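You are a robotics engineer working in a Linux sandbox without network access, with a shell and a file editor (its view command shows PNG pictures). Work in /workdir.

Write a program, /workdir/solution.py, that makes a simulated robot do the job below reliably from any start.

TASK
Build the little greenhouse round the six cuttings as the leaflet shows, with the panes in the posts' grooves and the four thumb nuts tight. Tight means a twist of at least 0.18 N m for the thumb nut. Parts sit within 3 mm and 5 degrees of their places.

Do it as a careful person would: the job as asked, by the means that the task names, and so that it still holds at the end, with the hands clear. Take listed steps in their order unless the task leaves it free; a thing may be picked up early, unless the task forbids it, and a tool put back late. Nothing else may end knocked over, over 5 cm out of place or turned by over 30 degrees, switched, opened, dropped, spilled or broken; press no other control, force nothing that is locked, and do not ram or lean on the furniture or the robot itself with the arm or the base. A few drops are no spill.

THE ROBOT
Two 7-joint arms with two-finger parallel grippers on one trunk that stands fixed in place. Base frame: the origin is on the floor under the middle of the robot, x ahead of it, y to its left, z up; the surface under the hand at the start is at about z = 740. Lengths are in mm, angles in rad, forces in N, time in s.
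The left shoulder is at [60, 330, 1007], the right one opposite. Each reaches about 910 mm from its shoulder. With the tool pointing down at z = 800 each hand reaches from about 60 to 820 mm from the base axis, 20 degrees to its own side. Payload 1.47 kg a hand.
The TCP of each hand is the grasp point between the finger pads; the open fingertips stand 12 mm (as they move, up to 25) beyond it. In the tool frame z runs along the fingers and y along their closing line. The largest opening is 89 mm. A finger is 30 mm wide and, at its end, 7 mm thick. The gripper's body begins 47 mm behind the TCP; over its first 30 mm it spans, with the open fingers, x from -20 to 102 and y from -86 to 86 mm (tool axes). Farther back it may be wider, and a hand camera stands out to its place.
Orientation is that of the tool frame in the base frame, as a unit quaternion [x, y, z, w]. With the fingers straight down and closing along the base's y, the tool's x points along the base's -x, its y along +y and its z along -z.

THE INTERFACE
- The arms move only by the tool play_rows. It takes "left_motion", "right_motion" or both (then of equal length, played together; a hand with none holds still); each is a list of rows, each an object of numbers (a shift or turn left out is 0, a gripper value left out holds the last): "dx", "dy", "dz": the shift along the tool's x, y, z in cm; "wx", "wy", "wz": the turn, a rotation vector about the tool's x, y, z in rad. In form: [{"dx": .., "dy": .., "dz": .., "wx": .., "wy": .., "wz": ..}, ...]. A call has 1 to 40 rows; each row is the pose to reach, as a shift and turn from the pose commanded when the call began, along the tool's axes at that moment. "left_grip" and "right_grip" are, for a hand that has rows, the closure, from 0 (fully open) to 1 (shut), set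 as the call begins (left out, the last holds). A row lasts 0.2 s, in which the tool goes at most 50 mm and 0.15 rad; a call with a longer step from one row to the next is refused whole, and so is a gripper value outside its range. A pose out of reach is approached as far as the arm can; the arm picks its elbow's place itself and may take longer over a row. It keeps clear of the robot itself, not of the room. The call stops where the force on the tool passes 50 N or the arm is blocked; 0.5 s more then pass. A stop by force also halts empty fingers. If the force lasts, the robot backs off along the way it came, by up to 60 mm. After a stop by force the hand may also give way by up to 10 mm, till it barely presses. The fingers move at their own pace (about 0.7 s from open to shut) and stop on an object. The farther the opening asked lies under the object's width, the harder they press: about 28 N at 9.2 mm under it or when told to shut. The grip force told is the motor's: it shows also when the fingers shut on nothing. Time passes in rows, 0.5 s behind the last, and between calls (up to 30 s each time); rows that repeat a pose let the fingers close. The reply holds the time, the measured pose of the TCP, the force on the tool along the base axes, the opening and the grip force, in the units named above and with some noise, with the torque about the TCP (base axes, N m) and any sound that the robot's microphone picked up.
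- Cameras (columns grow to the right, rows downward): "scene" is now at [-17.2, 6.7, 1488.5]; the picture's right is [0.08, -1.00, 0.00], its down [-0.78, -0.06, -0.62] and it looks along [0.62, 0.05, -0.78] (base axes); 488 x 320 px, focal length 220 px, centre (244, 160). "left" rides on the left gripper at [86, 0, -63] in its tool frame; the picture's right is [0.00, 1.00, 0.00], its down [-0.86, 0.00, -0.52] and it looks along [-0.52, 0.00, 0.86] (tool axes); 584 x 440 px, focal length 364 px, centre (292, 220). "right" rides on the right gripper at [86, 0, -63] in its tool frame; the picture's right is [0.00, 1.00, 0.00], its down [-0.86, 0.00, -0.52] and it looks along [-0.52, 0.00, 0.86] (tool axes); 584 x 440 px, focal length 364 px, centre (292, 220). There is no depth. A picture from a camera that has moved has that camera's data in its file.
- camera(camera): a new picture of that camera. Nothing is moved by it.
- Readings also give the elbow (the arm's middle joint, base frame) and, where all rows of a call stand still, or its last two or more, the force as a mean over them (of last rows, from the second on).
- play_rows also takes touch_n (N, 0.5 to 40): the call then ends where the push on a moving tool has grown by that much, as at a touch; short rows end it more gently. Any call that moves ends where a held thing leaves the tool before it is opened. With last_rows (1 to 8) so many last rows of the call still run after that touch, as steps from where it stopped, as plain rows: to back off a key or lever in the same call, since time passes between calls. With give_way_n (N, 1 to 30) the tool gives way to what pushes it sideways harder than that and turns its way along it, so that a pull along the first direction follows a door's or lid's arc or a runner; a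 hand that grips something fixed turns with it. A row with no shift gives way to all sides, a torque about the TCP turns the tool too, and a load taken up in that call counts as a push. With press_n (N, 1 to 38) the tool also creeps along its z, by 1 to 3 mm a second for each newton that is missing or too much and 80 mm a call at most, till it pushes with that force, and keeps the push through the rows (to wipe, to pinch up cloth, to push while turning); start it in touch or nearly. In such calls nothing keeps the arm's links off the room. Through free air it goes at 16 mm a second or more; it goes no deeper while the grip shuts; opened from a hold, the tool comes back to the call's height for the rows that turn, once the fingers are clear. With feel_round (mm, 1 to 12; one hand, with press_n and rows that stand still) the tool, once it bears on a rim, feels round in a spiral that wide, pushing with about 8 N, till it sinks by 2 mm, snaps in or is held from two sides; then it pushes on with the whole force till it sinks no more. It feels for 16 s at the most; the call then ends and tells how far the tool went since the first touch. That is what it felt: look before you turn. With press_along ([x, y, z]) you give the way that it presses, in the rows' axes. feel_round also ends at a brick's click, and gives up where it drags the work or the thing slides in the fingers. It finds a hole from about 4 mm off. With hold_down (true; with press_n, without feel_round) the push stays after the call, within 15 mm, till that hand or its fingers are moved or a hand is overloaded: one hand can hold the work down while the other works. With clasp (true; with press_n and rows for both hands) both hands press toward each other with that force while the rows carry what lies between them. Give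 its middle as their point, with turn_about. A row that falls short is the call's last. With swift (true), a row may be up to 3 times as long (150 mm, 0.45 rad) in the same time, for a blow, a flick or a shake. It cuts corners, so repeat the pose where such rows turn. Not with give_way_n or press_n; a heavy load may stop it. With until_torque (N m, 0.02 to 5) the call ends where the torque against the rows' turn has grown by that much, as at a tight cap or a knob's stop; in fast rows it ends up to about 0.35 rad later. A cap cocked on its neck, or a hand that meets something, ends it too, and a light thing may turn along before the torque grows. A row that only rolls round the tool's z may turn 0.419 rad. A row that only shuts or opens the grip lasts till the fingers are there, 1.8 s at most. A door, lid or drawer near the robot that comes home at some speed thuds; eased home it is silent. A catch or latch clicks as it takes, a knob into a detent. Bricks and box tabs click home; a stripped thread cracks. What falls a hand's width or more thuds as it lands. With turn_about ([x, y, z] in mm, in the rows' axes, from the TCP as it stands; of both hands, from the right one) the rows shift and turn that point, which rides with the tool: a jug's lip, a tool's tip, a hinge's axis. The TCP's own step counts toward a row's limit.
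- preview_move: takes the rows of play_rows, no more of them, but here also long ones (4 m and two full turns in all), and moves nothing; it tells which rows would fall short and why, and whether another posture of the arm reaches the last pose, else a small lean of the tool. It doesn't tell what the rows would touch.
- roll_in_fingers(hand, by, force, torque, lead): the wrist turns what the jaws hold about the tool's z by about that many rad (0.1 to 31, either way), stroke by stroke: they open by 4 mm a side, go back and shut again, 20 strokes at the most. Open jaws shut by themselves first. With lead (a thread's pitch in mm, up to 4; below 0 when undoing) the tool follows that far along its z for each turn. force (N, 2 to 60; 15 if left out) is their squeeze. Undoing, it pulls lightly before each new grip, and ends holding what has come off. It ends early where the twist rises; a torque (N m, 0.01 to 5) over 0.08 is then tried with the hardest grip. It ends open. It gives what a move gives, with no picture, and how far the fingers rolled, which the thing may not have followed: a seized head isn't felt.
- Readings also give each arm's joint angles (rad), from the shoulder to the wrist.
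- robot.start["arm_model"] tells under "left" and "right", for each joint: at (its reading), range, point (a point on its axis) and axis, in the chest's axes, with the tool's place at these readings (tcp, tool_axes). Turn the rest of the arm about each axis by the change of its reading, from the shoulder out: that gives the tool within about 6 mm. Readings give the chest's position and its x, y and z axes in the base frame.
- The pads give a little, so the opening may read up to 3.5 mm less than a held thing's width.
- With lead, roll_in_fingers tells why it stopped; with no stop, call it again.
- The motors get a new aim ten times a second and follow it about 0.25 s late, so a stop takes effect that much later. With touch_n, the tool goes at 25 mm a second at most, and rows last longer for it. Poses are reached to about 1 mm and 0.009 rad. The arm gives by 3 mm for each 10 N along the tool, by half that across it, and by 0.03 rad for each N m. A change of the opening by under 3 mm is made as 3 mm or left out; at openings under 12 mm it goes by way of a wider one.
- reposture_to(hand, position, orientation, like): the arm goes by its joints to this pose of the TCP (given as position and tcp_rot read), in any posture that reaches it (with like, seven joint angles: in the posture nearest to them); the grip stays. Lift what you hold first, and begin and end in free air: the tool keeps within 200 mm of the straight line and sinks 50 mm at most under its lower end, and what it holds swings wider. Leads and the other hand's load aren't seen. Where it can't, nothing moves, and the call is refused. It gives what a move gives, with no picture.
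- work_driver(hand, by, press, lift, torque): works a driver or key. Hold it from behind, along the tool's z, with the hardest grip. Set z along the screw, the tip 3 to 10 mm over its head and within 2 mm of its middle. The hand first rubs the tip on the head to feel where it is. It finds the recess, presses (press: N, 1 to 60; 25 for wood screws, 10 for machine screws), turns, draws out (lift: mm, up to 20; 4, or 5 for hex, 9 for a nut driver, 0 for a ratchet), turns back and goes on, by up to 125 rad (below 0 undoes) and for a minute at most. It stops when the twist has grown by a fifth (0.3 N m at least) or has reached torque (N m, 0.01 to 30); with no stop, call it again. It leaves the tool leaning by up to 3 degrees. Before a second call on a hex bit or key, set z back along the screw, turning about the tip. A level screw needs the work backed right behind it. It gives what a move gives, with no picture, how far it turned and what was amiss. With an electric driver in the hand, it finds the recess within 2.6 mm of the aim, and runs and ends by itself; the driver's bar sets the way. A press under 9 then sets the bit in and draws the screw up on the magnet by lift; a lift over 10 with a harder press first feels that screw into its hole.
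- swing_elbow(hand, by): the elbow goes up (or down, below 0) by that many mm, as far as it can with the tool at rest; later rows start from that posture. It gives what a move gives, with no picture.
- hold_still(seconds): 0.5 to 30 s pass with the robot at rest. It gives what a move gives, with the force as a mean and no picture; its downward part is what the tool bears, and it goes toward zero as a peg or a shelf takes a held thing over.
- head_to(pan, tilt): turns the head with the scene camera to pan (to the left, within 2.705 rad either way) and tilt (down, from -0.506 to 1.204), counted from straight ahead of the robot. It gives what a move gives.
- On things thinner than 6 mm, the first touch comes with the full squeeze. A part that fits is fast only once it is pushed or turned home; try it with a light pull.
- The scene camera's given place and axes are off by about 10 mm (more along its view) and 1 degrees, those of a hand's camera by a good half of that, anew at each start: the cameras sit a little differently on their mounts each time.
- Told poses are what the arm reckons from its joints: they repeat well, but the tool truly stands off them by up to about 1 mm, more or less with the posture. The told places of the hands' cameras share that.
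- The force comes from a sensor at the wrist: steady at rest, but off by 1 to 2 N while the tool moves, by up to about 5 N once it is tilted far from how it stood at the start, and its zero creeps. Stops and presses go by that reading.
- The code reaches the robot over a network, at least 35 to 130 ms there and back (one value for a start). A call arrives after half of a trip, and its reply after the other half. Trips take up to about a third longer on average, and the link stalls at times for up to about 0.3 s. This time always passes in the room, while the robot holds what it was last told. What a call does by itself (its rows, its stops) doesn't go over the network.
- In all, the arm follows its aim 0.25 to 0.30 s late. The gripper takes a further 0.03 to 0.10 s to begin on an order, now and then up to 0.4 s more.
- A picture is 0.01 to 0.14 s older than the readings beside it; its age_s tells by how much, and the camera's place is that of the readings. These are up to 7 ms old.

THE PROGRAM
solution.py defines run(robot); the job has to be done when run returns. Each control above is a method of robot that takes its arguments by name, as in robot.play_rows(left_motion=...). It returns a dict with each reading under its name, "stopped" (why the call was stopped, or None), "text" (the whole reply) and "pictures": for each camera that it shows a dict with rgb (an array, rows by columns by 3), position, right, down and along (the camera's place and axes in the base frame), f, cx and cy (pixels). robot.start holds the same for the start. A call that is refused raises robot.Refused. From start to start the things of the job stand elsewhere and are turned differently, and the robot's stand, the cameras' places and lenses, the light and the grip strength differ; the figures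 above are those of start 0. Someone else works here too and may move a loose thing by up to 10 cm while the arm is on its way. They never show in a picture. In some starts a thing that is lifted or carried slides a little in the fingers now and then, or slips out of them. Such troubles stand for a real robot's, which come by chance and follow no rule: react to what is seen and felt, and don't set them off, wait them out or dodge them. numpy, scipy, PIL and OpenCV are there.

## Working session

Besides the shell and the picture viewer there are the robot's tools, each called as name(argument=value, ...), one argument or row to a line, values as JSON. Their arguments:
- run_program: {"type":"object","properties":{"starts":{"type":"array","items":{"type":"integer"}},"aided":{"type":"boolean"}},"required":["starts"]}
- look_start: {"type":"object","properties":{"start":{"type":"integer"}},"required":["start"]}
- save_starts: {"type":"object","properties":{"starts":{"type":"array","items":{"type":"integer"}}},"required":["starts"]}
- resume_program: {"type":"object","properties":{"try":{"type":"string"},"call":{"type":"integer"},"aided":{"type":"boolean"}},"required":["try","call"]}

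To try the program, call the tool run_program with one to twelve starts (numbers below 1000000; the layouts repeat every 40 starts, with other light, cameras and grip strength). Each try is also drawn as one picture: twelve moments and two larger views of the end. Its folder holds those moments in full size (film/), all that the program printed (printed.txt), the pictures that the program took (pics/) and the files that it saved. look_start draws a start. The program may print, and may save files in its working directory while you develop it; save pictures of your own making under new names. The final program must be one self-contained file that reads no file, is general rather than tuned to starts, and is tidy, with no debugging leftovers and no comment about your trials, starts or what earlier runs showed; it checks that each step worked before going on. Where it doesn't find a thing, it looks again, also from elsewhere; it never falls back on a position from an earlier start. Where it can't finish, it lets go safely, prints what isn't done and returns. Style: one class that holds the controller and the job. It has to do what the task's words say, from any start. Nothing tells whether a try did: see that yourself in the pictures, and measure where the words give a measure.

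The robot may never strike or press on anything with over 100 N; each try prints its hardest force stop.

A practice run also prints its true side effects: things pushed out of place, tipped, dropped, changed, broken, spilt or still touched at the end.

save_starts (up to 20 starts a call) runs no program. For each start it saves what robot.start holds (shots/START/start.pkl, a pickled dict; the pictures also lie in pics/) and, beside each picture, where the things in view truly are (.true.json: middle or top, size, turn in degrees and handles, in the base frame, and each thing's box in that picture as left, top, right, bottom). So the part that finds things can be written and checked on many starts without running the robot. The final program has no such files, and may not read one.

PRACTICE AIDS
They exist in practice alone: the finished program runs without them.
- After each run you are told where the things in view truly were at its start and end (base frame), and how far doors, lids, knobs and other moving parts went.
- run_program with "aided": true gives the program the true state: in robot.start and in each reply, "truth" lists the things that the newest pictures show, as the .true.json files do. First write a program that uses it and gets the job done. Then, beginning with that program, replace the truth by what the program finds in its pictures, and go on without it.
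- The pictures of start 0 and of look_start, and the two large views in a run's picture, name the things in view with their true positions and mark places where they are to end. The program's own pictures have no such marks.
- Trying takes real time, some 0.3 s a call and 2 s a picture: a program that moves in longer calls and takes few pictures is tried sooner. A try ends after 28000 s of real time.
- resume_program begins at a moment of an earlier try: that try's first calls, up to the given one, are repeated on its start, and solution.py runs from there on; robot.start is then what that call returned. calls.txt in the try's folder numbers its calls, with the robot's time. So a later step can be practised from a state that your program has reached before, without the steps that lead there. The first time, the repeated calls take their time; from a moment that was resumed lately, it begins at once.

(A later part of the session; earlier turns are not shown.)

```bash
cd /workdir; sed -n 901,1242p src/e_job.py
```

```text
                stopped = self.shift(hand, -(self.height(hand, goal) + 4) * UP, 4, touch_n=force)
                log('  touched', stopped, self.height(hand, goal), self.now[hand + '_wrist_force'])  #D
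            if self.press(hand, goal) >= low and attempt == 1 and sort not in PANES:
                self.measure_grip(hand, self.snap(hand))
            if self.height(hand, goal) < low:
                return
        if self.height(hand, goal) > (10.5 if sort is NUT else sort.slide + 2 if sort in PANES else 12):
            raise Setback(f'a {sort.name} does not go home')

    def tighten(self, hand, goal):
        """Rolls the nut that stands on its rod down until it is tight, and leaves it."""
        part, self.held[hand] = self.held[hand], None
        part.lost = True
        for _ in range(6):
            stopped = self.call('roll_in_fingers', hand=hand, by=25, lead=1, torque=NUT_TORQUE)['stopped'] or ''
            part.pose = self.tcp(hand) @ part.in_hand
            height = part.pose[2, 3] - goal[2, 3]
            log('  rolled', stopped, height, self.now[hand + '_grip_width'], self.now['text'][-25:].split()[-1])  #D
            if stopped or height < -3:
                break
        self.set_fingers(hand, part.width + 10)
        self.back_off(hand)
        if 'torque' not in stopped:
            raise Setback(f'a thumb nut is not tight ({stopped})')
        part.lost = False

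    def confirm(self, hand, part, seat):
        """Checks in pictures that the part which the hand has just left sits in its seat; a pane shows that from aside."""
        sort, above = part.kind, at(z=15) @ self.tcp(hand)
        views = self.look_from(hand, [above @ at(y=side) for side in (60, -60)]) if sort in PANES else [self.snap(hand)]
        for turn in (70, -70, None):
            if sort is not ROOF:
                self.shows_base(views, hand)
            goal = self.base @ seat
            T, support = fit_seated(views, sort, goal, self.solids(part, opaque=True))
            off = inv(goal) @ T
            views and self.dev_draw('done', views[-1], [(sort.edges, T)])  #D
            log('  confirm', sort.name, support, off[:3, 3], np.degrees(turn_of(off)), self.dev_error(sort, T))  #D
            if support > (0.35 if sort in PANES else 0.25) and sits(off):
                part.seat = seat
                return
            views += self.look_from(hand, [above @ rot('z', turn)]) if turn else []
        part.pose, part.lost = T, support < 0.35
        raise Setback(f'a {sort.name} does not sit')

    def carry_out(self, move):
        hand, part, goal, seat = move.hand, move.part, move.goal.pose, move.goal.seat
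        if part.kind in (*PANES, ROOF) and seat is not None:
            before, above = self.base, at(z=part.kind.above) @ goal @ inv(move.way.in_hand)
            shifts = ((-40, 0, -60), (30, 0, -40), (0, 0, -20)) if part.kind is ROOF else ((0, 60, 0), (0, -60, 0))
            views = self.look_from(hand, [above @ at(*shift) for shift in shifts], opening=OPEN)
            if views:
                self.measure_base(views, hand)
            goal = levelled(self.base @ inv(before) @ goal, goal[2, 3])
        self.take(hand, part, move.way)
        if not (part.kind is NUT and self.rod_of(part)):
            if seat is None:
                return self.park(hand, goal)
            goal = self.insert_pane(hand, goal, views) if part.kind in PANES else self.insert(hand, goal)
        self.settle(hand, goal)
        if part.kind is NUT:
            self.tighten(hand, goal)
        else:
            self.let_go(hand)
        self.confirm(hand, part, seat)

    def nuts_in(self, room):
        return [nut for nut in self.loose(NUT) if gap(moved(nut.pose, NUT.solid), room) < 6]

    def make_room(self, room):
        """Parks a nut that lies in the room somewhere else; tells if it did."""
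        before, self.keep_free = self.keep_free, joined(self.keep_free, room)
        move, self.keep_free = self.next_move(self.nuts_in(room), []), before
        if move is not None:
            self.carry_out(move)
        return move is not None

    def make_way(self, parts, seats):
        """Parks a nut if only nuts keep the hands from these parts; tells if it did."""
        move = self.next_move(parts, seats, self.loose(NUT)) if parts and parts[0].kind is not NUT else None
        if move is None:
            return False
        tools = [move.part.pose @ move.way.tool, move.goal.pose @ inv(move.way.in_hand)]
        hand = gripper(self.opening_for(move.part, move.way))
        room = moved([T @ at(z=-back) for T in tools for back in (0, BACK_OFF / 2, BACK_OFF)], hand)
        return self.make_room(joined(room, shrunk(moved(move.goal.pose, move.part.kind.solid), -3)))

    # ------------------------------------------------------------ a pane that lies flat

    def way_to_brink(self, part, give):
        """The first of two straight shifts that bring the pane to jut out over the table's edge, and the room for both.

        The pane may brush past things by the give, and is to come off the nuts that it lies on.
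        """
        sort, (low, high) = part.kind, self.board
        flat, middle = laid_flat(sort, part.pose), middle_of(sort, part.pose) * (1, 1, 0)
        things, brink = over_board(self.obstacles(part, *self.loose(NUT))), low[0] + sort.top / 2 - OVERHANG
        goals, nuts = self.holder_goals(part, self.loose(NUT)), [moved(nut.pose, NUT.solid) for nut in self.loose(NUT)]
        nuts = joined(*[nut for nut in nuts if gap(moved(flat, sort.solid), nut) < 0])

        def clear(T, way):
            room = gaps(swept(sort, T, way), things, 5)
            return (room >= np.minimum(room[0] - 1 + 0.5 * np.arange(len(room)), 4) - give).all()

        firsts = [np.array([x, y, 0.0]) for x, y in itertools.product(range(-180, 181, 30), repeat=2)
                  if x == y == 0 or middle[0] + x > brink + 20 and low[1] + 50 < middle[1] + y < high[1] - 50]
        firsts = [first for first in firsts if clear(part.pose, first)]
        ends = [np.array([brink - middle[0], y, 0.0]) for y in range(-400, 401, 25)
                if low[1] + 50 < middle[1] + y < high[1] - 50]
        for end in sorted(ends, key=lambda end: norm(end) + 150 * (gap(moved(at(*end) @ flat, sort.solid), nuts) < 3)):
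            there = at(*end) @ flat
            ways = sorted(firsts, key=lambda first: norm(first) + norm(end - first) + 30 * first.any())
            for first in [first for first in ways if first.any() or end[0] < -20 or not end[1]]:
                if clear(at(*first) @ flat if first.any() else part.pose, end - first):
                    if gap(moved(there, sort.solid), things) > 3 and self.plan(part, goals, 50, pose=there, but=self.loose(NUT)):
                        room = joined(swept(sort, part.pose, first), swept(sort, at(*first) @ flat, end - first))
                        return first if first.any() else end, room
                    break
        return None

    def way_over_holders(self, part):
        """The shift that brings a pane which lies on the holders within reach, and the room for it."""
        nuts = self.loose(NUT)
        for way in np.outer((0, 45, 90, 135), (-1, 0, 0)):
            if self.plan(part, self.holder_goals(part, nuts), 50, pose=at(*way) @ part.pose, but=nuts):
                return way, swept(part.kind, part.pose, way)
        return None

    def press_for(self, part, way):
        """A hand and a pose in which its shut fingers can press on the pane and go that way with it, or None."""
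        things, options = self.obstacles(part), []
        for x, z in itertools.product((0, 25, -25, 45, -45), (0, 18, -18, 33, -33)):
            point = carry(part.pose, (x, 0, part.kind.top / 2 + z)) + 5 * UP
            for side, lean in itertools.product(range(0, 360, 30), (0, 12, 24)) if point[0] + way[0] > self.board[0][0] + 22 else []:
                T = grip(point, side, lean, 0, depth=-15 * np.sin(np.radians(lean))).tool
                path = np.array([at(*(k * way + height * UP)) @ T for k, height in ((0, 40), (0, 0), (1, 0), (1, 40))])
                options += [(self.effort(hand, path).mean() + np.hypot(x, z) / 12, hand, path) for hand in SIDES]
        for cost, hand, path in sorted(options, key=lambda option: option[0]):
            poses = np.concatenate([np.linspace(A, B, 8) for A, B in zip(path, path[1:])])
            if np.isfinite(cost) and gap(moved(poses, gripper(0)), things) > 3:
                return hand, path[0]
        return None

    def drag(self, part):
        """Draws a pane that lies flat toward where it can be taken by its faces; tells if it could."""
        if not lies_flat(part):
            return False
        on_holders = abs(bottoms(part.pose[None], part.kind.solid)[0] - BOARD_Z - HOLDER_TOP) < 8
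        found = self.way_over_holders(part) if on_holders else self.way_to_brink(part, 0) or self.way_to_brink(part, 6)
        log('drag', found and found[0])  #D
        if not found or norm(found[0]) < 1.5:
            return False
        way, room = found
        if self.make_room(room):
            return True
        for share in (1, 0.6, 0.3):
            leg = share * way * min(1, 150 / norm(way))
            hand, above = self.press_for(part, leg) or (None, None)
            if hand is not None:
                self.travel(hand, above, 0)
                self.shift(hand, -60 * UP, 4, touch_n=3)
                start = self.tcp(hand)
                poses = [at(*shift) @ start for shift in np.linspace((0, 0, 0), leg, 2 + int(norm(leg) / 7))]
                self.play(hand, [start] * 4 + poses + poses[-1:] * 2, start, press_n=6, press_along=(-start[2, :3]).tolist())
                self.shift(hand, 45 * UP, 8)
                part.pose = at(*leg) @ (part.pose if on_holders else laid_flat(part.kind, part.pose))
                for nut in self.nuts_in(room):
                    nut.lost = self.upset = True
                self.measure_part(part, self.look_down(hand, part), 0.5)
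                return True
        return False

    # ------------------------------------------------------------ the job

    def empty_hands(self):
        """Gets both hands empty and clear of things."""
        for hand in SIDES:
            if self.held[hand] is not None:
                self.set_aside(hand)
            elif gap(moved(self.tcp(hand), self.body(hand)), self.obstacles()) < 15:
                self.set_fingers(hand, max(self.opening[hand], self.now[hand + '_grip_width'] + RELEASE))
                self.back_off(hand)

    def check_base(self):
        """Finds the base afresh, in case it has been moved; it is taken to be in place if something hides it."""
        hand, before = 'left' if self.base[1, 3] > 0 else 'right', self.base
        views = self.look(hand, carry(self.base, BASE_TOP * UP), 400, (0, 60))
        if views and not self.shows_base(views, hand):
            T, support = self.sight_base(views, before)
            if support > 0.3 and self.shows_base(views, hand, levelled(T, BOARD_Z)):
                self.base_home = at(*(self.base - before)[:2, 3]) @ self.base_home

    def work_off(self, pending, act):
        """Acts until nothing is pending; after a setback it first finds what has gone astray."""
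        troubles, seated = 0, 0
        while True:
            try:
                if self.upset:
                    self.empty_hands()
                    self.check_base()
                    self.find_lost()
                    self.upset = False
                if not pending():
                    return
                act()
            except Setback as trouble:
                print('Setback:', trouble)
                log('SETBACK', trouble)  #D
                self.dev_setback(trouble)  #D
                count = sum(part.seat is not None for part in self.parts)
                troubles, seated, self.upset = 1 if count > seated else troubles + 1, max(count, seated), True
                if troubles > PATIENCE:
                    raise

    def move_one(self, *choices):
        """Makes the easiest move for the first of these pairs of parts and seats that allows one."""
        for parts, seats in choices:
            move = self.next_move(parts, seats)
            if parts and parts[0].kind in PANES and not (move and tilt_of(move.goal.pose) < 5) and self.drag(parts[0]):
                return None
            if move is not None:
                return self.carry_out(move)
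        if not any(self.make_way(parts, seats) for parts, seats in choices):
            raise Setback('no hand can take the next part')

    def working_place(self):
        """The nearest place of the base at which an upright hand reaches each nut."""
        for back in range(0, 200, 5):
            base = at(x=-back) @ self.base
            tools = [at(*carry(base @ seat, (0, 0, NUT.above + 45))) @ DOWN for seat in NUT.seats]
            if all(max(arm_state(hand, T)[0][0] for hand in SIDES) > 14 for T in tools):
                break
        return base

    def pinch_for(self, goal, grips):
        """A hand and one of the grips that serve to slide the base to the goal."""
        things = joined(self.fixtures, self.solids(), moved(self.base, BASE.solid[1:]))
        options = [(way.cost + self.effort(hand, np.array([T @ way.tool @ at(z=z) for T in (self.base, goal) for z in (0, -90)])).sum(),
                    hand, way) for hand in SIDES for way in grips]
        for cost, hand, way in sorted(options, key=lambda option: option[0]):
            poses = [self.base @ way.tool @ at(z=-z) for z in range(0, 91, 30)]
            if np.isfinite(cost) and gap(moved(poses, gripper(way.width + 16)), things) > 2:
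                return hand, way
        raise Setback('no hand can take hold of the base')

    def near_base(self, sort, margin):
        """The loose parts that lie within a margin of where the base is or is to go."""
        return [part for part in self.loose(sort) if gap(moved(part.pose, sort.solid), self.keep_free, 99) < margin]

    def clear_way(self):
        """Parks a nut that lies in the base's way, or puts a pot that does into a pocket."""
        self.move_one((self.near_base(POT, 12), self.free_seats(POT)[::-1][:3]), (self.near_base(NUT, 6), []),
                      (self.loose(POT), self.free_seats(POT)[2:]))

    def slide_base(self, goal, grips, ease=0):
        """Slides the base to the goal; with ease the hand rises so far and takes weight off it."""
        hand, way = self.pinch_for(goal, grips)
        self.travel(hand, self.base @ way.tool @ at(z=-90), way.width + 16)
        view = self.snap(hand)
        self.measure_base([view], hand)
        if self.nudge(hand, view.tool, self.base @ way.tool, np.zeros(3), 5, touch_n=5):
            raise Setback('the hand met something on its way to the base')
        width = self.set_fingers(hand, 0)
        self.shift(hand, ease * UP)
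        for _ in range(3):
            start, before = self.tcp(hand), levelled(self.base, BOARD_Z)
            stopped = self.nudge(hand, start, levelled(goal, BOARD_Z) @ inv(before) @ start, np.zeros(3), 6)
            log('  slid', width, stopped, self.now[hand + '_wrist_force'], self.now[hand + '_wrist_torque'])  #D
            self.base = levelled(self.tcp(hand) @ inv(start) @ before, BOARD_Z)
            if stopped or not self.shows_base([self.snap(hand)], hand) or astray(self.base, goal) < 1.5:
                break
        self.shift(hand, -ease * UP)
        self.set_fingers(hand, way.width + 16)
        self.shift(hand, -90 * self.tcp(hand)[:3, 2], 12)
        self.measure_base([self.snap(hand)], hand)

    def bring_near(self):
        """Draws the base to where all its rods are within reach."""
        goal = self.working_place()
        self.keep_free = moved(goal, solid((-96, 96 + apart(goal, self.base), -124, 124, 0, 200)))
        self.work_off(lambda: (self.base - goal)[0, 3] > 4,
                      lambda: self.clear_way() if self.near_base(POT, 12) + self.near_base(NUT, 6) else self.slide_base(goal, RIB_GRIPS))

    def install(self, *sorts):
        """Puts all the parts of these sorts in their places."""
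        def act():
            if not any(map(self.loose, sorts)):
                self.find_missing()
            parts = [part for sort in sorts for part in self.loose(sort)]
            if not parts:
                raise Setback(f'a {next(filter(self.missing, sorts)).name} was not found')
            fallen_or_in_front = sorted(parts, key=lambda part: (tilt_of(part.pose) < 6, part.pose[0, 3]))
            groups = [[part] for part in fallen_or_in_front] if sorts == PANES else [parts]
            self.move_one(*[(group, self.free_seats(group[0].kind)) for group in groups])

        if POST in sorts:
            self.work_off(lambda: self.near_base(NUT, 25), lambda: self.move_one((self.near_base(NUT, 25), [])))
        self.work_off(lambda: any(map(self.free_seats, sorts)), act)

    def finish(self):
        """Slides the greenhouse back by its handle to where its base stood, and takes the hands away."""
        for _ in range(2):
            try:
                if astray(self.base, self.base_home) > 2.2:
                    self.slide_base(self.base_home, HANDLE_GRIPS, 3)
            except Setback as trouble:
                print('Setback:', trouble)
                self.empty_hands()
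                self.check_base()
        self.rest(*SIDES)

    def give_up(self, trouble):
        """Lets go of whatever is held, takes the hands away and tells what isn't done."""
        for way_out in (self.empty_hands, self.lay_down, lambda: self.rest(*SIDES)):
            try:
                way_out()
            except Setback as more:
                print('Setback:', more)
        print('Stopped:', trouble)
        for sort in filter(self.free_seats, STEPS):
            print(f'Not done: {len(self.free_seats(sort))} x {sort.name}')

    def lay_down(self):
        """Lowers what a hand still holds until it touches, and lets go of it."""
        for hand in SIDES:
            if self.held[hand] is not None:
                self.shift(hand, (TABLE_Z - self.tcp(hand)[2, 3]) * UP, 5, touch_n=3)
                self.let_go(hand)

    def stages(self):
        return [self.survey, self.bring_near] + [lambda sorts=sorts: self.install(*sorts) for sorts in ((POT,), (POST,), PANES, (ROOF,), (NUT,))] + [self.finish]


def run(robot):
    job = Greenhouse(robot)
    try:
        for stage in job.stages():
            stage()
    except Setback as trouble:
        job.give_up(trouble)
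    else:
        print('The greenhouse is built and its four nuts are tight.')
```

```bash
cd /workdir; cat src/c_sight.py
```

```text
# ---------------------------------------------------------------- pictures

def make_view(picture, mount, balance=1.0):
    """A picture with its camera's pose, its gradients and the fingers that stand in it."""
    told = at(*picture['position'])
    axes = np.array([picture['right'], picture['down'], picture['along']]).T
    told[:3, :3] = Rotation.from_matrix(axes).as_matrix()
    image = cv2.GaussianBlur(np.asarray(picture['rgb'], np.float32), (0, 0), 0.7) * np.float32(balance)
    return SimpleNamespace(image=image, told=told, pose=told @ mount, f=float(picture['f']), fingers=solid(),
                           centre=np.array([picture['cx'], picture['cy']]) - 0.5, slopes=slopes(image))


def slopes(image):
    return [cv2.Sobel(image, cv2.CV_32F, dx, 1 - dx, scale=0.125) for dx in (1, 0)]


def project(view, points):
    """Pixels and depths of points."""
    q = (points - view.pose[:3, 3]) @ view.pose[:3, :3]
    depth = np.maximum(q[..., 2], 1.0)
    return q[..., :2] / depth[..., None] * view.f + view.centre, depth


def in_frame(view, pixels, border=3):
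    return ((pixels > border) & (pixels < np.array(view.image.shape[1::-1]) - 1 - border)).all(-1)


def sample(image, pixels):
    pixels = np.asarray(pixels, np.float32)
    return cv2.remap(image, pixels[..., 0], pixels[..., 1], cv2.INTER_LINEAR)


def facing(eye, edges, T):
    """Edge samples as seen from the eye: places, directions, ways out of the part, and which show."""
    sight = unit(carry(inv(T), eye) - edges[:, :3])
    along, face, other, radius = edges[:, 3:6], edges[:, 6:9], edges[:, 9:12], edges[:, 12:13]
    flank = unit(np.cross(along, sight)) * radius
    shown = np.where(radius[:, 0] == 0, np.maximum(dot(face, sight), dot(other, sight)) > 0.03,
                     np.minimum(dot(face, flank), dot(other, flank)) >= 0)
    out = np.where(radius == 0, np.cross(along, face) * np.sign(dot(np.cross(along, face), other))[:, None], flank)
    out = np.where((radius == 0) & (dot(face, sight)[:, None] < 0), face, out)
    turn = T[:3, :3].T
    return carry(T, edges[:, :3] + flank), along @ turn, out @ turn, shown & (abs(dot(along, sight)) < 0.99)


def find_edges(view, edges, T, blockers, reach):
    """For the edge samples in sight: where the picture has edges within reach px across them."""
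    eye = view.pose[:3, 3]
    points, along, out, shown = facing(eye, edges, T)
    pixels, depth = project(view, points)
    shown &= in_frame(view, pixels) & (depth > 25)
    shown[shown] = ~hidden(eye, points[shown], joined(blockers, view.fingers), 1.2)
    if not shown.any():
        return None
    points, pixels = points[shown], pixels[shown]
    along, out = (unit(project(view, points + 0.1 * way[shown])[0] - pixels) for way in (along, out))
    across = along[:, ::-1] * (-1, 1)
    across[dot(across, out) < 0] *= -1
    offsets = np.arange(-reach - 0.5, reach + 0.6, 0.5)
    grid = pixels[:, None] + across[:, None] * offsets[:, None]
    gx, gy = (sum(sample(g, grid + k * along[:, None]) for k in (-1, 0, 1)) / 3 for g in view.slopes)
    rise, drift = (gx * way[:, None, :1] + gy * way[:, None, 1:] for way in (across, along))
    steep = norm(rise, axis=2)
    fits = (edges[shown, 13:] == 0) | (rise.sum(2) < 0) | (rise[..., 0] < rise[..., 1] - 0.1 * steep)
    fits &= (steep > 2.0) & (steep > 1.5 * norm(drift, axis=2))
    a, b, c = steep[:, :-2], steep[:, 1:-1], steep[:, 2:]
    where = offsets[1:-1] + 0.25 * (a - c) / np.minimum(a - 2 * b + c, -1e-6)
    return SimpleNamespace(view=view, local=carry(inv(T), points), across=across, shown=shown,
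                           found=dot(pixels, across)[:, None] + where,
                           strength=(fits[:, 1:-1] & (b > a) & (b >= c)) * b / (b + 5.0))


def fit(views, edges, T, slack, blockers, reaches_px=(8, 5, 3, 2), prior=None):
    """The pose near T at which the edges lie on the pictures' edges, and the share of them that do.

    slack is how far the pose may be from the prior, along (mm) and about (degrees) its own axes.
    """
    prior = T if prior is None else prior
    stiffness = np.diag(1 / (np.array(slack) * np.repeat([1, np.pi / 180], 3)) ** 2)
    hits = total = 0
    for reach in reaches_px:
        sights = [s for s in (find_edges(view, edges, T, blockers, reach) for view in views) if s]
        for scale in np.linspace(0.5, 0.25, 4) * reach:
            off = inv(prior) @ T
            normal, pull = stiffness.copy(), stiffness @ np.r_[off[:3, 3], turn_of(off)]
            hits = total = 0
            for s in sights:
                pixels, depth = project(s.view, carry(T, s.local))
                misses = dot(pixels, s.across)[:, None] - s.found
                weights = s.strength / (1 + (misses / scale) ** 2) ** 2
                best = np.arange(len(misses)), weights.argmax(1)
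                miss, weight = misses[best], weights[best]
                rate = np.c_[s.across * s.view.f, -dot(s.across, pixels - s.view.centre)] / depth[:, None]
                rate = rate @ s.view.pose[:3, :3].T @ T[:3, :3]
                rate = np.c_[rate, np.cross(s.local, rate)]
                normal += rate.T @ (rate * weight[:, None])
                pull += rate.T @ (weight * miss)
                hits += (s.strength[best] * (abs(miss) < 1.0)).sum()
                total += len(miss)
            change = -np.linalg.solve(normal, pull)
            T = T @ step(change[:3], change[3:])
    return T, hits / max(total, 20)


def fit_seated(views, sort, goal, blockers):
    """The pose of a part that is in or just over its place, and its support."""
    slack = (0.5, 0.5, 4, 1, 1, 3) if sort is NUT else (1.5, 1.5, 4, 3, 3, 5)
    fits = [fit(views, sort.edges, goal @ at(z=z), slack, blockers, (5, 3, 2)) for z in (0, 4, 8, 12)]
    return max(fits, key=lambda found: found[1] - 0.005 * apart(found[0], goal))


def sits(off):
    """Whether a part that is off its place by this pose counts as seated."""
    return norm(off[:3, 3]) < 2.8 and np.degrees(norm(turn_of(off))) < 4


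def fit_held(view, sort, in_hand, slack):
    """The pose in the tool's frame at which a held part shows best, if it has slid or turned or not."""
    edges, fits = carried(in_hand, sort.edges), []
    down = -view.tool[2, :3]
    for drop, turn in itertools.product(range(0, sort.slide, 4) if slack[2] > 1 else (0,), (0, 5, -5) if slack[4] > 2 else (0,)):
        start = view.tool @ at(*(drop * down)) @ rot('y', turn)
        T, support = fit([view], edges, start, slack, solid(), (8, 5, 3, 2), view.tool)
        fits.append((support * (0.93 - 0.003 * drop if drop or turn else 1), inv(view.tool) @ T @ in_hand))
    return max(fits, key=lambda found: found[0])[::-1]


def pane_end(tool, sort, in_hand):
    """The bottom and the top corner of the held pane's end by the camera, and the way out of that end."""
    side = np.sign(in_hand[0, 0])
    corners = [(side * (sort.solid[0, 4, 0] + 0.2), 0, z) for z in (2.5, sort.top - 2.8)]
    return carry(tool @ in_hand, corners), side * (tool @ in_hand)[:3, 0]


def fit_pane_end(view, sort, in_hand):
    """The pose in the tool's frame at which both corners of a held pane's end show best over the plain board."""
    corners, out = pane_end(at(), sort, in_hand)
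    patch = np.array([along * out + across * in_hand[:3, 1] for along in (0.25, 0.5, 0.75, 1) for across in (-0.7, 0, 0.7)])
    points = np.array([corner + way * size * patch for corner, size in zip(corners, (2.0, 1.0)) for way in (-1, 1)])
    slides = np.array(list(itertools.product(np.arange(-3.5, 3.6, 0.5), np.arange(-1, 9.1, 0.5), np.arange(-9, 9.1, 0.2))))
    turns = Rotation.from_euler('y', slides[:, 2:], degrees=True).as_matrix()
    shifts = slides[:, :1] * out - slides[:, 1:2] * in_hand[:3, 2]
    pixels = project(view, carry(view.tool, points.reshape(-1, 3) @ turns.transpose(0, 2, 1) + shifts[:, None]))[0]
    shades = sample(np.log(view.image[..., :2].sum(2) + 16), pixels).reshape(len(slides), 2, 2, -1).mean(3)
    steps = (shades[..., 0] - shades[..., 1]) * in_frame(view, pixels, 1).all(1)[:, None]
    steps = steps / np.maximum(steps.max(0), 0.03)
    best = np.argmax(steps.sum(1) - 0.02 * ((slides / (1.3, 4, 2.5)) ** 2).sum(1) - 0.2 * (slides[:, 1] > 1))
    return at(*shifts[best]) @ rot('y', slides[best, 2]) @ in_hand, steps[best].min()


def chroma(image):
    """Log ratios of red to green and of green to blue."""
    logs = np.log(image + 8.0)
    return logs[..., 0] - logs[..., 1], logs[..., 1] - logs[..., 2]


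def white_balance(views, base):
    """Gains for red, green and blue that give the board round the base its own colour."""
    points = carry(base, [(x, y, 0) for x in range(-180, 140, 10) for y in range(-220, 221, 10) if abs(y) > 140 or x < -110])
    colours = []
    for view in views:
        pixels = project(view, points)[0]
        colours.append(sample(view.image, pixels[None])[0, in_frame(view, pixels)])
    red, yellow = np.median(chroma(np.vstack(colours)), axis=1) - BOARD_CHROMA
    return np.exp(1.08 * np.array([-red, 0, yellow], np.float32))


def plan_view(view, image, corner, size, pitch):
    """The image laid on a level plane: row i and column j lie at corner + pitch * (i, j, 0)."""
    camera = np.array([[view.f, 0, view.centre[0]], [0, view.f, view.centre[1]], [0, 0, 1]])
    plane = np.array([[0, pitch, 0], [pitch, 0, 0], corner - view.pose[:3, 3]]).T
    return cv2.warpPerspective(image, camera @ view.pose[:3, :3].T @ plane, (int(size[1]), int(size[0])),
                               flags=cv2.INTER_LINEAR | cv2.WARP_INVERSE_MAP)


def clear_mask(view, boxes=solid()):
    """1 where the picture is covered neither by the hand's own fingers nor by the boxes."""
    mask = np.ones(view.image.shape[:2], np.float32)
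    signs = np.array(list(itertools.product((1, -1), repeat=3)))
    for box in joined(view.fingers, boxes):
        pixels, depth = project(view, box[0] + (signs * (box[4] + 2)) @ box[1:4])
        if depth.max() > 20:
            cv2.fillConvexPoly(mask, cv2.convexHull(np.clip(pixels, -5000, 5000).astype(np.int32)), 0)
    return mask


def match_top(views, edges, z, low, high, turns, pitch):
    """How well the level edges fit at each turn and each place between low and high."""
    size = np.ceil((np.array(high) - low) / pitch)
    corner = np.array([*low, z])
    field, cover = 0, 0
    for view in views:
        gx, gy = slopes(plan_view(view, view.image, corner, size, pitch))
        seen = cv2.erode(plan_view(view, clear_mask(view), corner, size, pitch), np.ones((5, 5))) > 0.99
        field = field + seen * ((gy + 1j * gx) ** 2).sum(2) / ((gx ** 2 + gy ** 2).sum(2) + 60)
        cover = cover + seen
    field = field / np.maximum(cover, min(len(views), 2))
    field = [cv2.GaussianBlur(part.astype(np.float32), (0, 0), 0.8) for part in (field.real, field.imag)]
    points, along = edges[:, 0] + 1j * edges[:, 1], edges[:, 3] + 1j * edges[:, 4]
    half = int(abs(points).max() / pitch) + 2
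    scores = []
    for turn in np.exp(1j * np.radians(turns)):
        kernel = np.zeros((2 * half + 1,) * 2, complex)
        cells = np.round(points * turn / pitch)
        np.add.at(kernel, (cells.real.astype(int) + half, cells.imag.astype(int) + half), -(along * turn) ** 2)
        scores.append(sum(cv2.filter2D(f, -1, k / len(points), borderType=cv2.BORDER_CONSTANT)
                          for f, k in zip(field, (kernel.real, kernel.imag))))
    return np.array(scores)


def peaks(score, count, radius):
    """The highest cells of a map that lie at least radius cells apart."""
    score = score.astype(np.float32)
    for _ in range(count):
        i, j = np.unravel_index(score.argmax(), score.shape)
        if score[i, j] <= 0:
            return
        yield i, j
        cv2.circle(score, (int(j), int(i)), int(radius), 0, -1)


def top_guesses(views, edges, low, high, turns, pitch, count, floor=BOARD_Z):
    """Upright poses on a floor at which the outlines of the part's upward faces show best."""
    level = edges[(edges[:, 8] == 1) & (edges[:, 5] == 0)]
    scores = sum(match_top(views, level[level[:, 2] == z], floor + z, low, high, turns, pitch)
                 * np.mean(level[:, 2] == z) for z in np.unique(level[:, 2]))
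    return [at(low[0] + i * pitch, low[1] + j * pitch, floor) @ rot('z', turns[scores[:, i, j].argmax()])
            for i, j in peaks(scores.max(0), count, 20 / pitch)]


def colour_mask(view, colour):
    """How much each pixel looks like that colour, from 0 to 1, with a half where it can't be told."""
    red, yellow = chroma(view.image)
    pot, white = np.minimum(red - 0.2, red - yellow + 0.03), np.minimum(red + 0.05, 0.12 - np.maximum(red, yellow))
    like = {'board': lambda: np.minimum(-0.02 - red, 0.06 - yellow),
            'pot': lambda: pot,
            'clay': lambda: np.minimum(red - 0.25, red - yellow - 0.08),
            'soil': lambda: np.maximum(np.minimum(pot, 0.1 - red + yellow), np.minimum(white, 0)),
            'brass': lambda: np.where(view.image[..., 1] > 245, 0, np.minimum(yellow - red - 0.3, yellow - 0.45))}[colour]()
    return np.clip(0.5 + 10 * like, 0, 1).astype(np.float32)


def colour_map(views, colour, corner, size, pitch, known=solid()):
    """The share of the views that show the colour at each place of a level plane, known things aside."""
    total = cover = 0
    for view in views:
        clear = clear_mask(view, known)
        total = total + plan_view(view, colour_mask(view, colour) * clear, corner, size, pitch)
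        cover = cover + plan_view(view, clear, corner, size, pitch)
    return total / np.maximum(cover, 1)


def colour_guesses(views, sort, low, high, known, floors=(0,)):
    """Places between low and high, on one of the floors, with a spot of the part's colour and size that isn't known."""
    width, pitch, scores = 2 * sort.solid[0, 4, 0], 2.0, []
    corners = [np.array([*low, BOARD_Z + floor + 0.4 * width]) for floor in floors]
    for corner in corners:
        share = colour_map(views, sort.colour, corner, np.ceil((np.array(high) - low) / pitch), pitch, known)
        near, far = (cv2.GaussianBlur(share, (0, 0), width * spread / pitch) for spread in (0.25, 0.8))
        scores.append(near - far - 0.15)
    places = [corners[np.argmax([score[i, j] for score in scores])] + (i * pitch, j * pitch, 0)
              for i, j in peaks(np.max(scores, 0), 12, 1.3 * width / pitch)]
    return [place for place in places if seeing(views, place)]


def evidence(views, sort, known):
    """For each view and each colour of the part: 1 where the picture has it, -1 where not, 0 where unknown."""
    return [(view, patches, cv2.GaussianBlur((2 * colour_mask(view, colour) - 1) * clear_mask(view, known), (0, 0), 1.5))
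            for view in views for colour, patches in sort.skins.items()]


def coverage(signs, turns, places):
    """For each pose: the area of the part that has the right colour less the rest, and the area in sight."""
    score = area = 0
    for view, patches, sign in signs:
        points, normals = (np.float32(patches[:, k:k + 3] @ turns.transpose(0, 2, 1)) for k in (0, 3))
        points += places[:, None]
        shown = np.maximum(0, np.einsum('hni,hi->hn', normals, unit(view.pose[:3, 3] - places)))
        values = sample(sign, project(view, points)[0])
        score, area = score + dot(shown, values), area + dot(shown, values != 0)
    return score, area


def likeness(signs, T):
    """How well the part's colours show in that pose, from -1 to 1."""
    score, area = coverage(signs, T[None, :3, :3], T[None, :3, 3])
    return score[0] / max(area[0], 100)


def tumble_guesses(signs, sort, place, random):
    """Poses near the place, turned any way, in which the part covers its colours best."""
    middle = sort.top / 2 * UP

    def rate(turns, places):
        return coverage(signs, turns.as_matrix(), places - turns.apply(middle))[0]

    turns, places = Rotation.random(1500, random_state=random), place + random.normal(0, 12, (1500, 3)) * (1, 1, 0.7)
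    place = places[np.argsort(-rate(turns, places))[:20]].mean(0)
    places = place + random.normal(0, 3, (1500, 3))
    for spread in (3.0, 2.0, 1.5, 1.0, 0.6, 0.3, 0.0):
        axes, order, leaders = turns.apply(UP), np.argsort(-rate(turns, places)), []
        while len(order) and len(leaders) < 10:
            leaders.append(order[0])
            order = order[axes[order] @ axes[order[0]] < 0.8]
        again = np.repeat(leaders, 60 if spread else 1)
        jolt = spread * (np.arange(len(again)) % 60 > 0)[:, None]
        turns = Rotation.from_rotvec(0.07 * jolt * random.normal(size=(len(again), 3))) * turns[again]
        places = places[again] + jolt * random.normal(size=(len(again), 3))
    return [step(p, w) @ at(*-middle) for p, w in zip(places[:3], turns[:3].as_rotvec())]


def fit_tumbled(views, sort, place, known, blockers, random):
    """The pose of a part near the place that may lie any way, and how well it shows."""
    signs, fits = evidence(views, sort, known), []
    for T in tumble_guesses(signs, sort, place, random):
        T, support = fit(views, sort.edges, T, (2, 2, 2, 5, 5, 5), blockers, (6, 4, 3, 2))
        fits.append((T, support, likeness(signs, T)))
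    return max(fits, key=lambda found: found[1] + found[2])


def edge_field(view):
    """At each pixel the direction across an edge, with its angle doubled; the clearer the edge, the longer."""
    gx, gy = view.slopes
    field = ((gx + 1j * gy) ** 2).sum(2) / ((gx ** 2 + gy ** 2).sum(2) + 25) * clear_mask(view)
    return cv2.GaussianBlur(np.float32(np.dstack([field.real, field.imag])), (0, 0), 1.5)


def edginess(views, points, ways):
    """For each row of points: how well the views show edges that run these ways there."""
    total = count = 0
    for view in views:
        pixels = project(view, points)[0]
        dx, dy = np.moveaxis(unit(project(view, points + ways)[0] - pixels), -1, 0)
        field = sample(view.field, pixels)
        total = total + field[..., 0] * (dy * dy - dx * dx) - 2 * field[..., 1] * dx * dy
        count = count + in_frame(view, pixels)
    return (total / np.maximum(count, 3)).mean(1)


def segments(view):
    """The rays to both ends of each straight edge in the picture."""
    found = cv2.createLineSegmentDetector().detect(np.clip(view.image.mean(2), 0, 255).astype(np.uint8))[0]
    ends = np.zeros((0, 2, 2)) if found is None else found.reshape(-1, 2, 2)
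    ends = ends[norm(ends[:, 1] - ends[:, 0], axis=1) > 24]
    return unit(np.dstack([(ends - view.centre) / view.f, np.ones((len(ends), 2))]) @ view.pose[:3, :3].T)


def space_lines(views, low, high, known, count):
    """The ends of the clearest straight edges in space between low and high that belong to nothing known."""
    for view in views:
        view.field, view.rays = edge_field(view), segments(view)
    lines, scores, chosen = [np.zeros((0, 2, 3))], [[]], []
    for a, b in itertools.permutations(views, 2):
        eye, other = a.pose[:3, 3], b.pose[:3, 3]
        planes = unit(np.cross(b.rays[:, 0], b.rays[:, 1]))
        depths = (planes @ (other - eye))[:, None] / (np.einsum('iek,jk->ije', a.rays, planes) + 1e-9)
        ends = eye + depths[..., None] * a.rays[:, None]
        sight = unit(ends.mean(2) - other)
        between = dot(np.cross(b.rays[:, 0], sight), np.cross(sight, b.rays[:, 1])) > 0
        ends = ends[between & ((ends > [*low, TABLE_Z - 3]) & (ends < [*high, BOARD_Z + 220])).all((2, 3))]
        lengths = norm(ends[:, 1] - ends[:, 0], axis=1)
        if len(ends):
            points = np.linspace(ends[:, 0], ends[:, 1], 7, axis=1)
            lines.append(ends)
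            scores.append((edginess(views, points, (ends[:, 1:] - ends[:, :1]) / 100) - 0.25) * np.minimum(lengths, 90))
    lines, scores = np.concatenate(lines), np.concatenate(scores)
    for k in np.argsort(-scores)[:1500]:
        dots = solid(*[block(0, 0, z, z, x, y) for x, y, z in np.linspace(*lines[k], 5)])
        if (len(chosen) < count and scores[k] > 0 and (gaps(dots, known, 5) > 3).sum() > 1
                and all(norm(np.cross(lines[k] - a, unit(b - a)), axis=1).max() > 6 for a, b in chosen)):
            chosen.append(lines[k])
    return chosen


def core(sort):
    """The part's solid without the ends of its long sides."""
    return shrunk(sort.solid, 12 * (sort.solid[:, 4:] > 30))


def fallen_guesses(views, sort, low, high, known):
    """Poses of a part between low and high, turned any way, in which its edges run along those in the pictures."""
    turns, guesses = np.array([rot('x', angle) for angle in range(0, 360, 3)]), []
    for a, b in space_lines(views, low, high, known, 12):
        line = step((a + b) / 2, Rotation.align_vectors([b - a], [(1, 0, 0)])[0].as_rotvec())
        poses = np.concatenate([line @ rot('z', way) @ at(x=slide) @ turns @ inv(spine) for way in (0, 180)
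                                for spine, half in sort.spines
                                for slide in np.arange(-half - 3, half + 4, 5) if abs(slide) + norm(b - a) / 2 < half + 9]
                               + [np.zeros((0, 4, 4))])
        poses = poses[bottoms(poses, sort.solid) > TABLE_Z - 6] if len(poses) else poses
        if len(poses):
            axes = poses[:, :3, :3].transpose(0, 2, 1)
            scores = edginess(seeing(views, (a + b) / 2), sort.wire[:, :3] @ axes + poses[:, None, :3, 3], sort.wire[:, 3:6] @ axes)
            free = (k for k in np.argsort(-scores)[:40] if gap(moved(poses[k], core(sort)), known) > -6)
            guesses += [(scores[k], poses[k]) for k in itertools.islice(free, 1) if scores[k] > 0.25]
    return sorted(guesses, key=lambda guess: -guess[0])


def fit_fallen(views, sort, place, known, blockers):
    """The pose of a straight-edged part near the place that may lie any way, and how well it shows."""
    fits = [(at(*place), 0, 0)]
    for score, T in fallen_guesses(views, sort, place[:2] - 130, place[:2] + 130, known)[:5]:
        for turn in range(0, 360, 90 if sort is POST else 360):
            pose, support = fit(views, sort.fallen, righted(sort, T) @ rot('z', turn), (4, 4, 4, 5, 5, 5), blockers)
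            fits += [(pose, support, score)] * bool(gap(moved(pose, core(sort)), known) > -5.5)
    return max(fits, key=lambda found: found[1] + found[2])


def spot_base(view):
    """Rough places of the base in the scene picture: wooden oblongs with the blue board round them."""
    corner, pitch = np.array([300.0, -600.0, BOARD_Z + 12]), 4.0
    warm = plan_view(view, sum(chroma(view.image)), corner, (175, 300), pitch)
    wood, blue = (np.clip(0.5 + 8 * (way * (warm - np.median(warm)) - 0.12), 0, 1) for way in (1, -1))
    inner, outer = (62, 48), (82, 68)
    share = np.prod(inner) / np.prod(outer)
    border = (cv2.blur(blue, outer) - share * cv2.blur(blue, inner)) / (1 - share)
    return [at(corner[0] + i * pitch, corner[1] + j * pitch, BOARD_Z)
            for i, j in peaks(cv2.blur(wood, inner) * border - 0.12, 2, 50)]


def solve_mount(views, sightings):
    """The camera's offset on its mount, from several sightings of the base and from the open fingers.

    Also gives the base's pose and how well the sightings agree, in mm.
    """
    marks = np.array([(x, y, z) for x, y in CORNERS for z in (BASE_TOP, 80)])
    tips = np.array([(0, OPEN / 2, 8), (0, -OPEN / 2, 8)])
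    in_camera = [carry(inv(view.pose) @ T, marks) for view, T in zip(views, sightings)]
    first = levelled(sightings[0], BOARD_Z)
    slack = np.array([7, 7, 7, 0.012, 0.012, 0.012, 100, 100, 0.7, 0.002, 0.002, 1])

    def misses(x, tips_seen):
        mount, places = step(x[:3], x[3:6]), carry(first @ step(x[6:9], x[9:]), marks)
        rows = [np.ravel(carry(view.told @ mount, q) - places) / 1.5 for view, q in zip(views, in_camera)]
        if tips_seen is not None:
            rows.append(np.ravel(carry(LENS @ mount, tips_seen) - tips) / 0.05)
        return np.concatenate([x / slack] + rows)

    best = least_squares(misses, np.zeros(12), x_scale=slack, loss='soft_l1', args=(None,))
    lens = LENS @ step(best.x[:3], best.x[3:6])
    from_tool = [SimpleNamespace(**{**vars(view), 'pose': lens, 'fingers': solid()}) for view in views]
    T, support = fit(from_tool, FINGER_EDGES, at(), (1, 1, 1, 0.3, 0.3, 0.3), solid(), (8, 6, 3, 2))
    if support > 0.5:
        best = least_squares(misses, best.x, x_scale=slack, args=(carry(inv(lens) @ T, tips),))
    return step(best.x[:3], best.x[3:6]), first @ step(best.x[6:9], best.x[9:]), 1.5 * best.fun[12:].std()


def seeing(views, point, count=5):
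    """The nearest views that have the point in clear sight."""
    def clear(view):
        return in_frame(view, project(view, point)[0], 20) and not hidden(view.pose[:3, 3], point[None], view.fingers, 6)[0]
    return sorted(filter(clear, views), key=lambda view: norm(view.pose[:3, 3] - point))[:count]


def standing(views, sort, low, high, known, blockers, strayed):
    """Poses and support of all between low and high that looks like that sort of part standing upright.

    It stands on the board, but a post that has strayed may also stand on the roof or the base.
    """
    count = len(sort.seats) + 4
    if sort is POT or sort is NUT:
        guesses = []
        for place in colour_guesses(views, sort, low, high, known):
            near, turns = seeing(views, place), range(0, 90, 6) if sort is POT else [0]
            guesses += [T for T in top_guesses(near, sort.signs, place[:2] - 45, place[:2] + 45, turns, 1.0, 2)
                        if norm(T[:2, 3] - place[:2]) < 20]
    elif sort is POST:
        guesses = [T @ rot('z', turn) for floor in ((0, ROOF.top, BASE_TOP) if strayed else (0,))
                   for T in top_guesses(views, sort.signs, low, high, range(0, 90, 8), 1.0, count, BOARD_Z + floor)
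                   for turn in range(0, 360, 90)]
    else:
        guesses = top_guesses(views, sort.signs, low, high, range(0, 180, 2), 2.0, count)
    fits = [fit(seeing(views, middle_of(sort, T)), sort.signs, T, (6, 6, 0.7, 0.3, 0.3, 10), blockers, (5, 3, 2))
            for T in guesses]
    return sorted(fits, key=lambda found: -found[1])


def survey_board(views, base):
    """The board's lowest and highest corner, and the solid that the leaflet behind the base takes up."""
    pitch, corner = 4.0, base[:3, 3] - (400, 700, 0)
    share = colour_map(views, 'board', corner, (200, 350), pitch)
    blue = cv2.morphologyEx((share > 0.5).astype(np.uint8), cv2.MORPH_OPEN, np.ones((5, 5)))
    labels = cv2.connectedComponents(blue, connectivity=4)[1]
    board = labels == np.bincount(labels[50:150, 100:250].ravel())[1:].argmax() + 1
    rows, columns = (np.nonzero(board.sum(axis) > 15)[0] for axis in (1, 0))
    low, high = (corner[:2] + pitch * np.array([rows[k], columns[k]]) for k in (0, -1))
    foot = 125 + np.argmax(share[127:, 150:200].mean(1) < 0.4)
    strip = np.nonzero(board[foot + 5:foot + 12].mean(0) > 0.5)[0]
    right, left = strip[strip < 175].max(initial=100), strip[strip > 175].min(initial=250)
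    leaning = at(corner[0] + pitch * foot, corner[1], BOARD_Z) @ rot('y', LEAFLET_LEAN)
    low[0] = fit(views, brink_edges(), at(low[0], base[1, 3], BOARD_Z), (4, 0.01, 0.3, 0.01, 0.01, 0.3), solid())[0][0, 3]
    return low, high, moved(leaning, solid((-2, 150, pitch * right, pitch * left, -20, LEAFLET_HEIGHT)))
```

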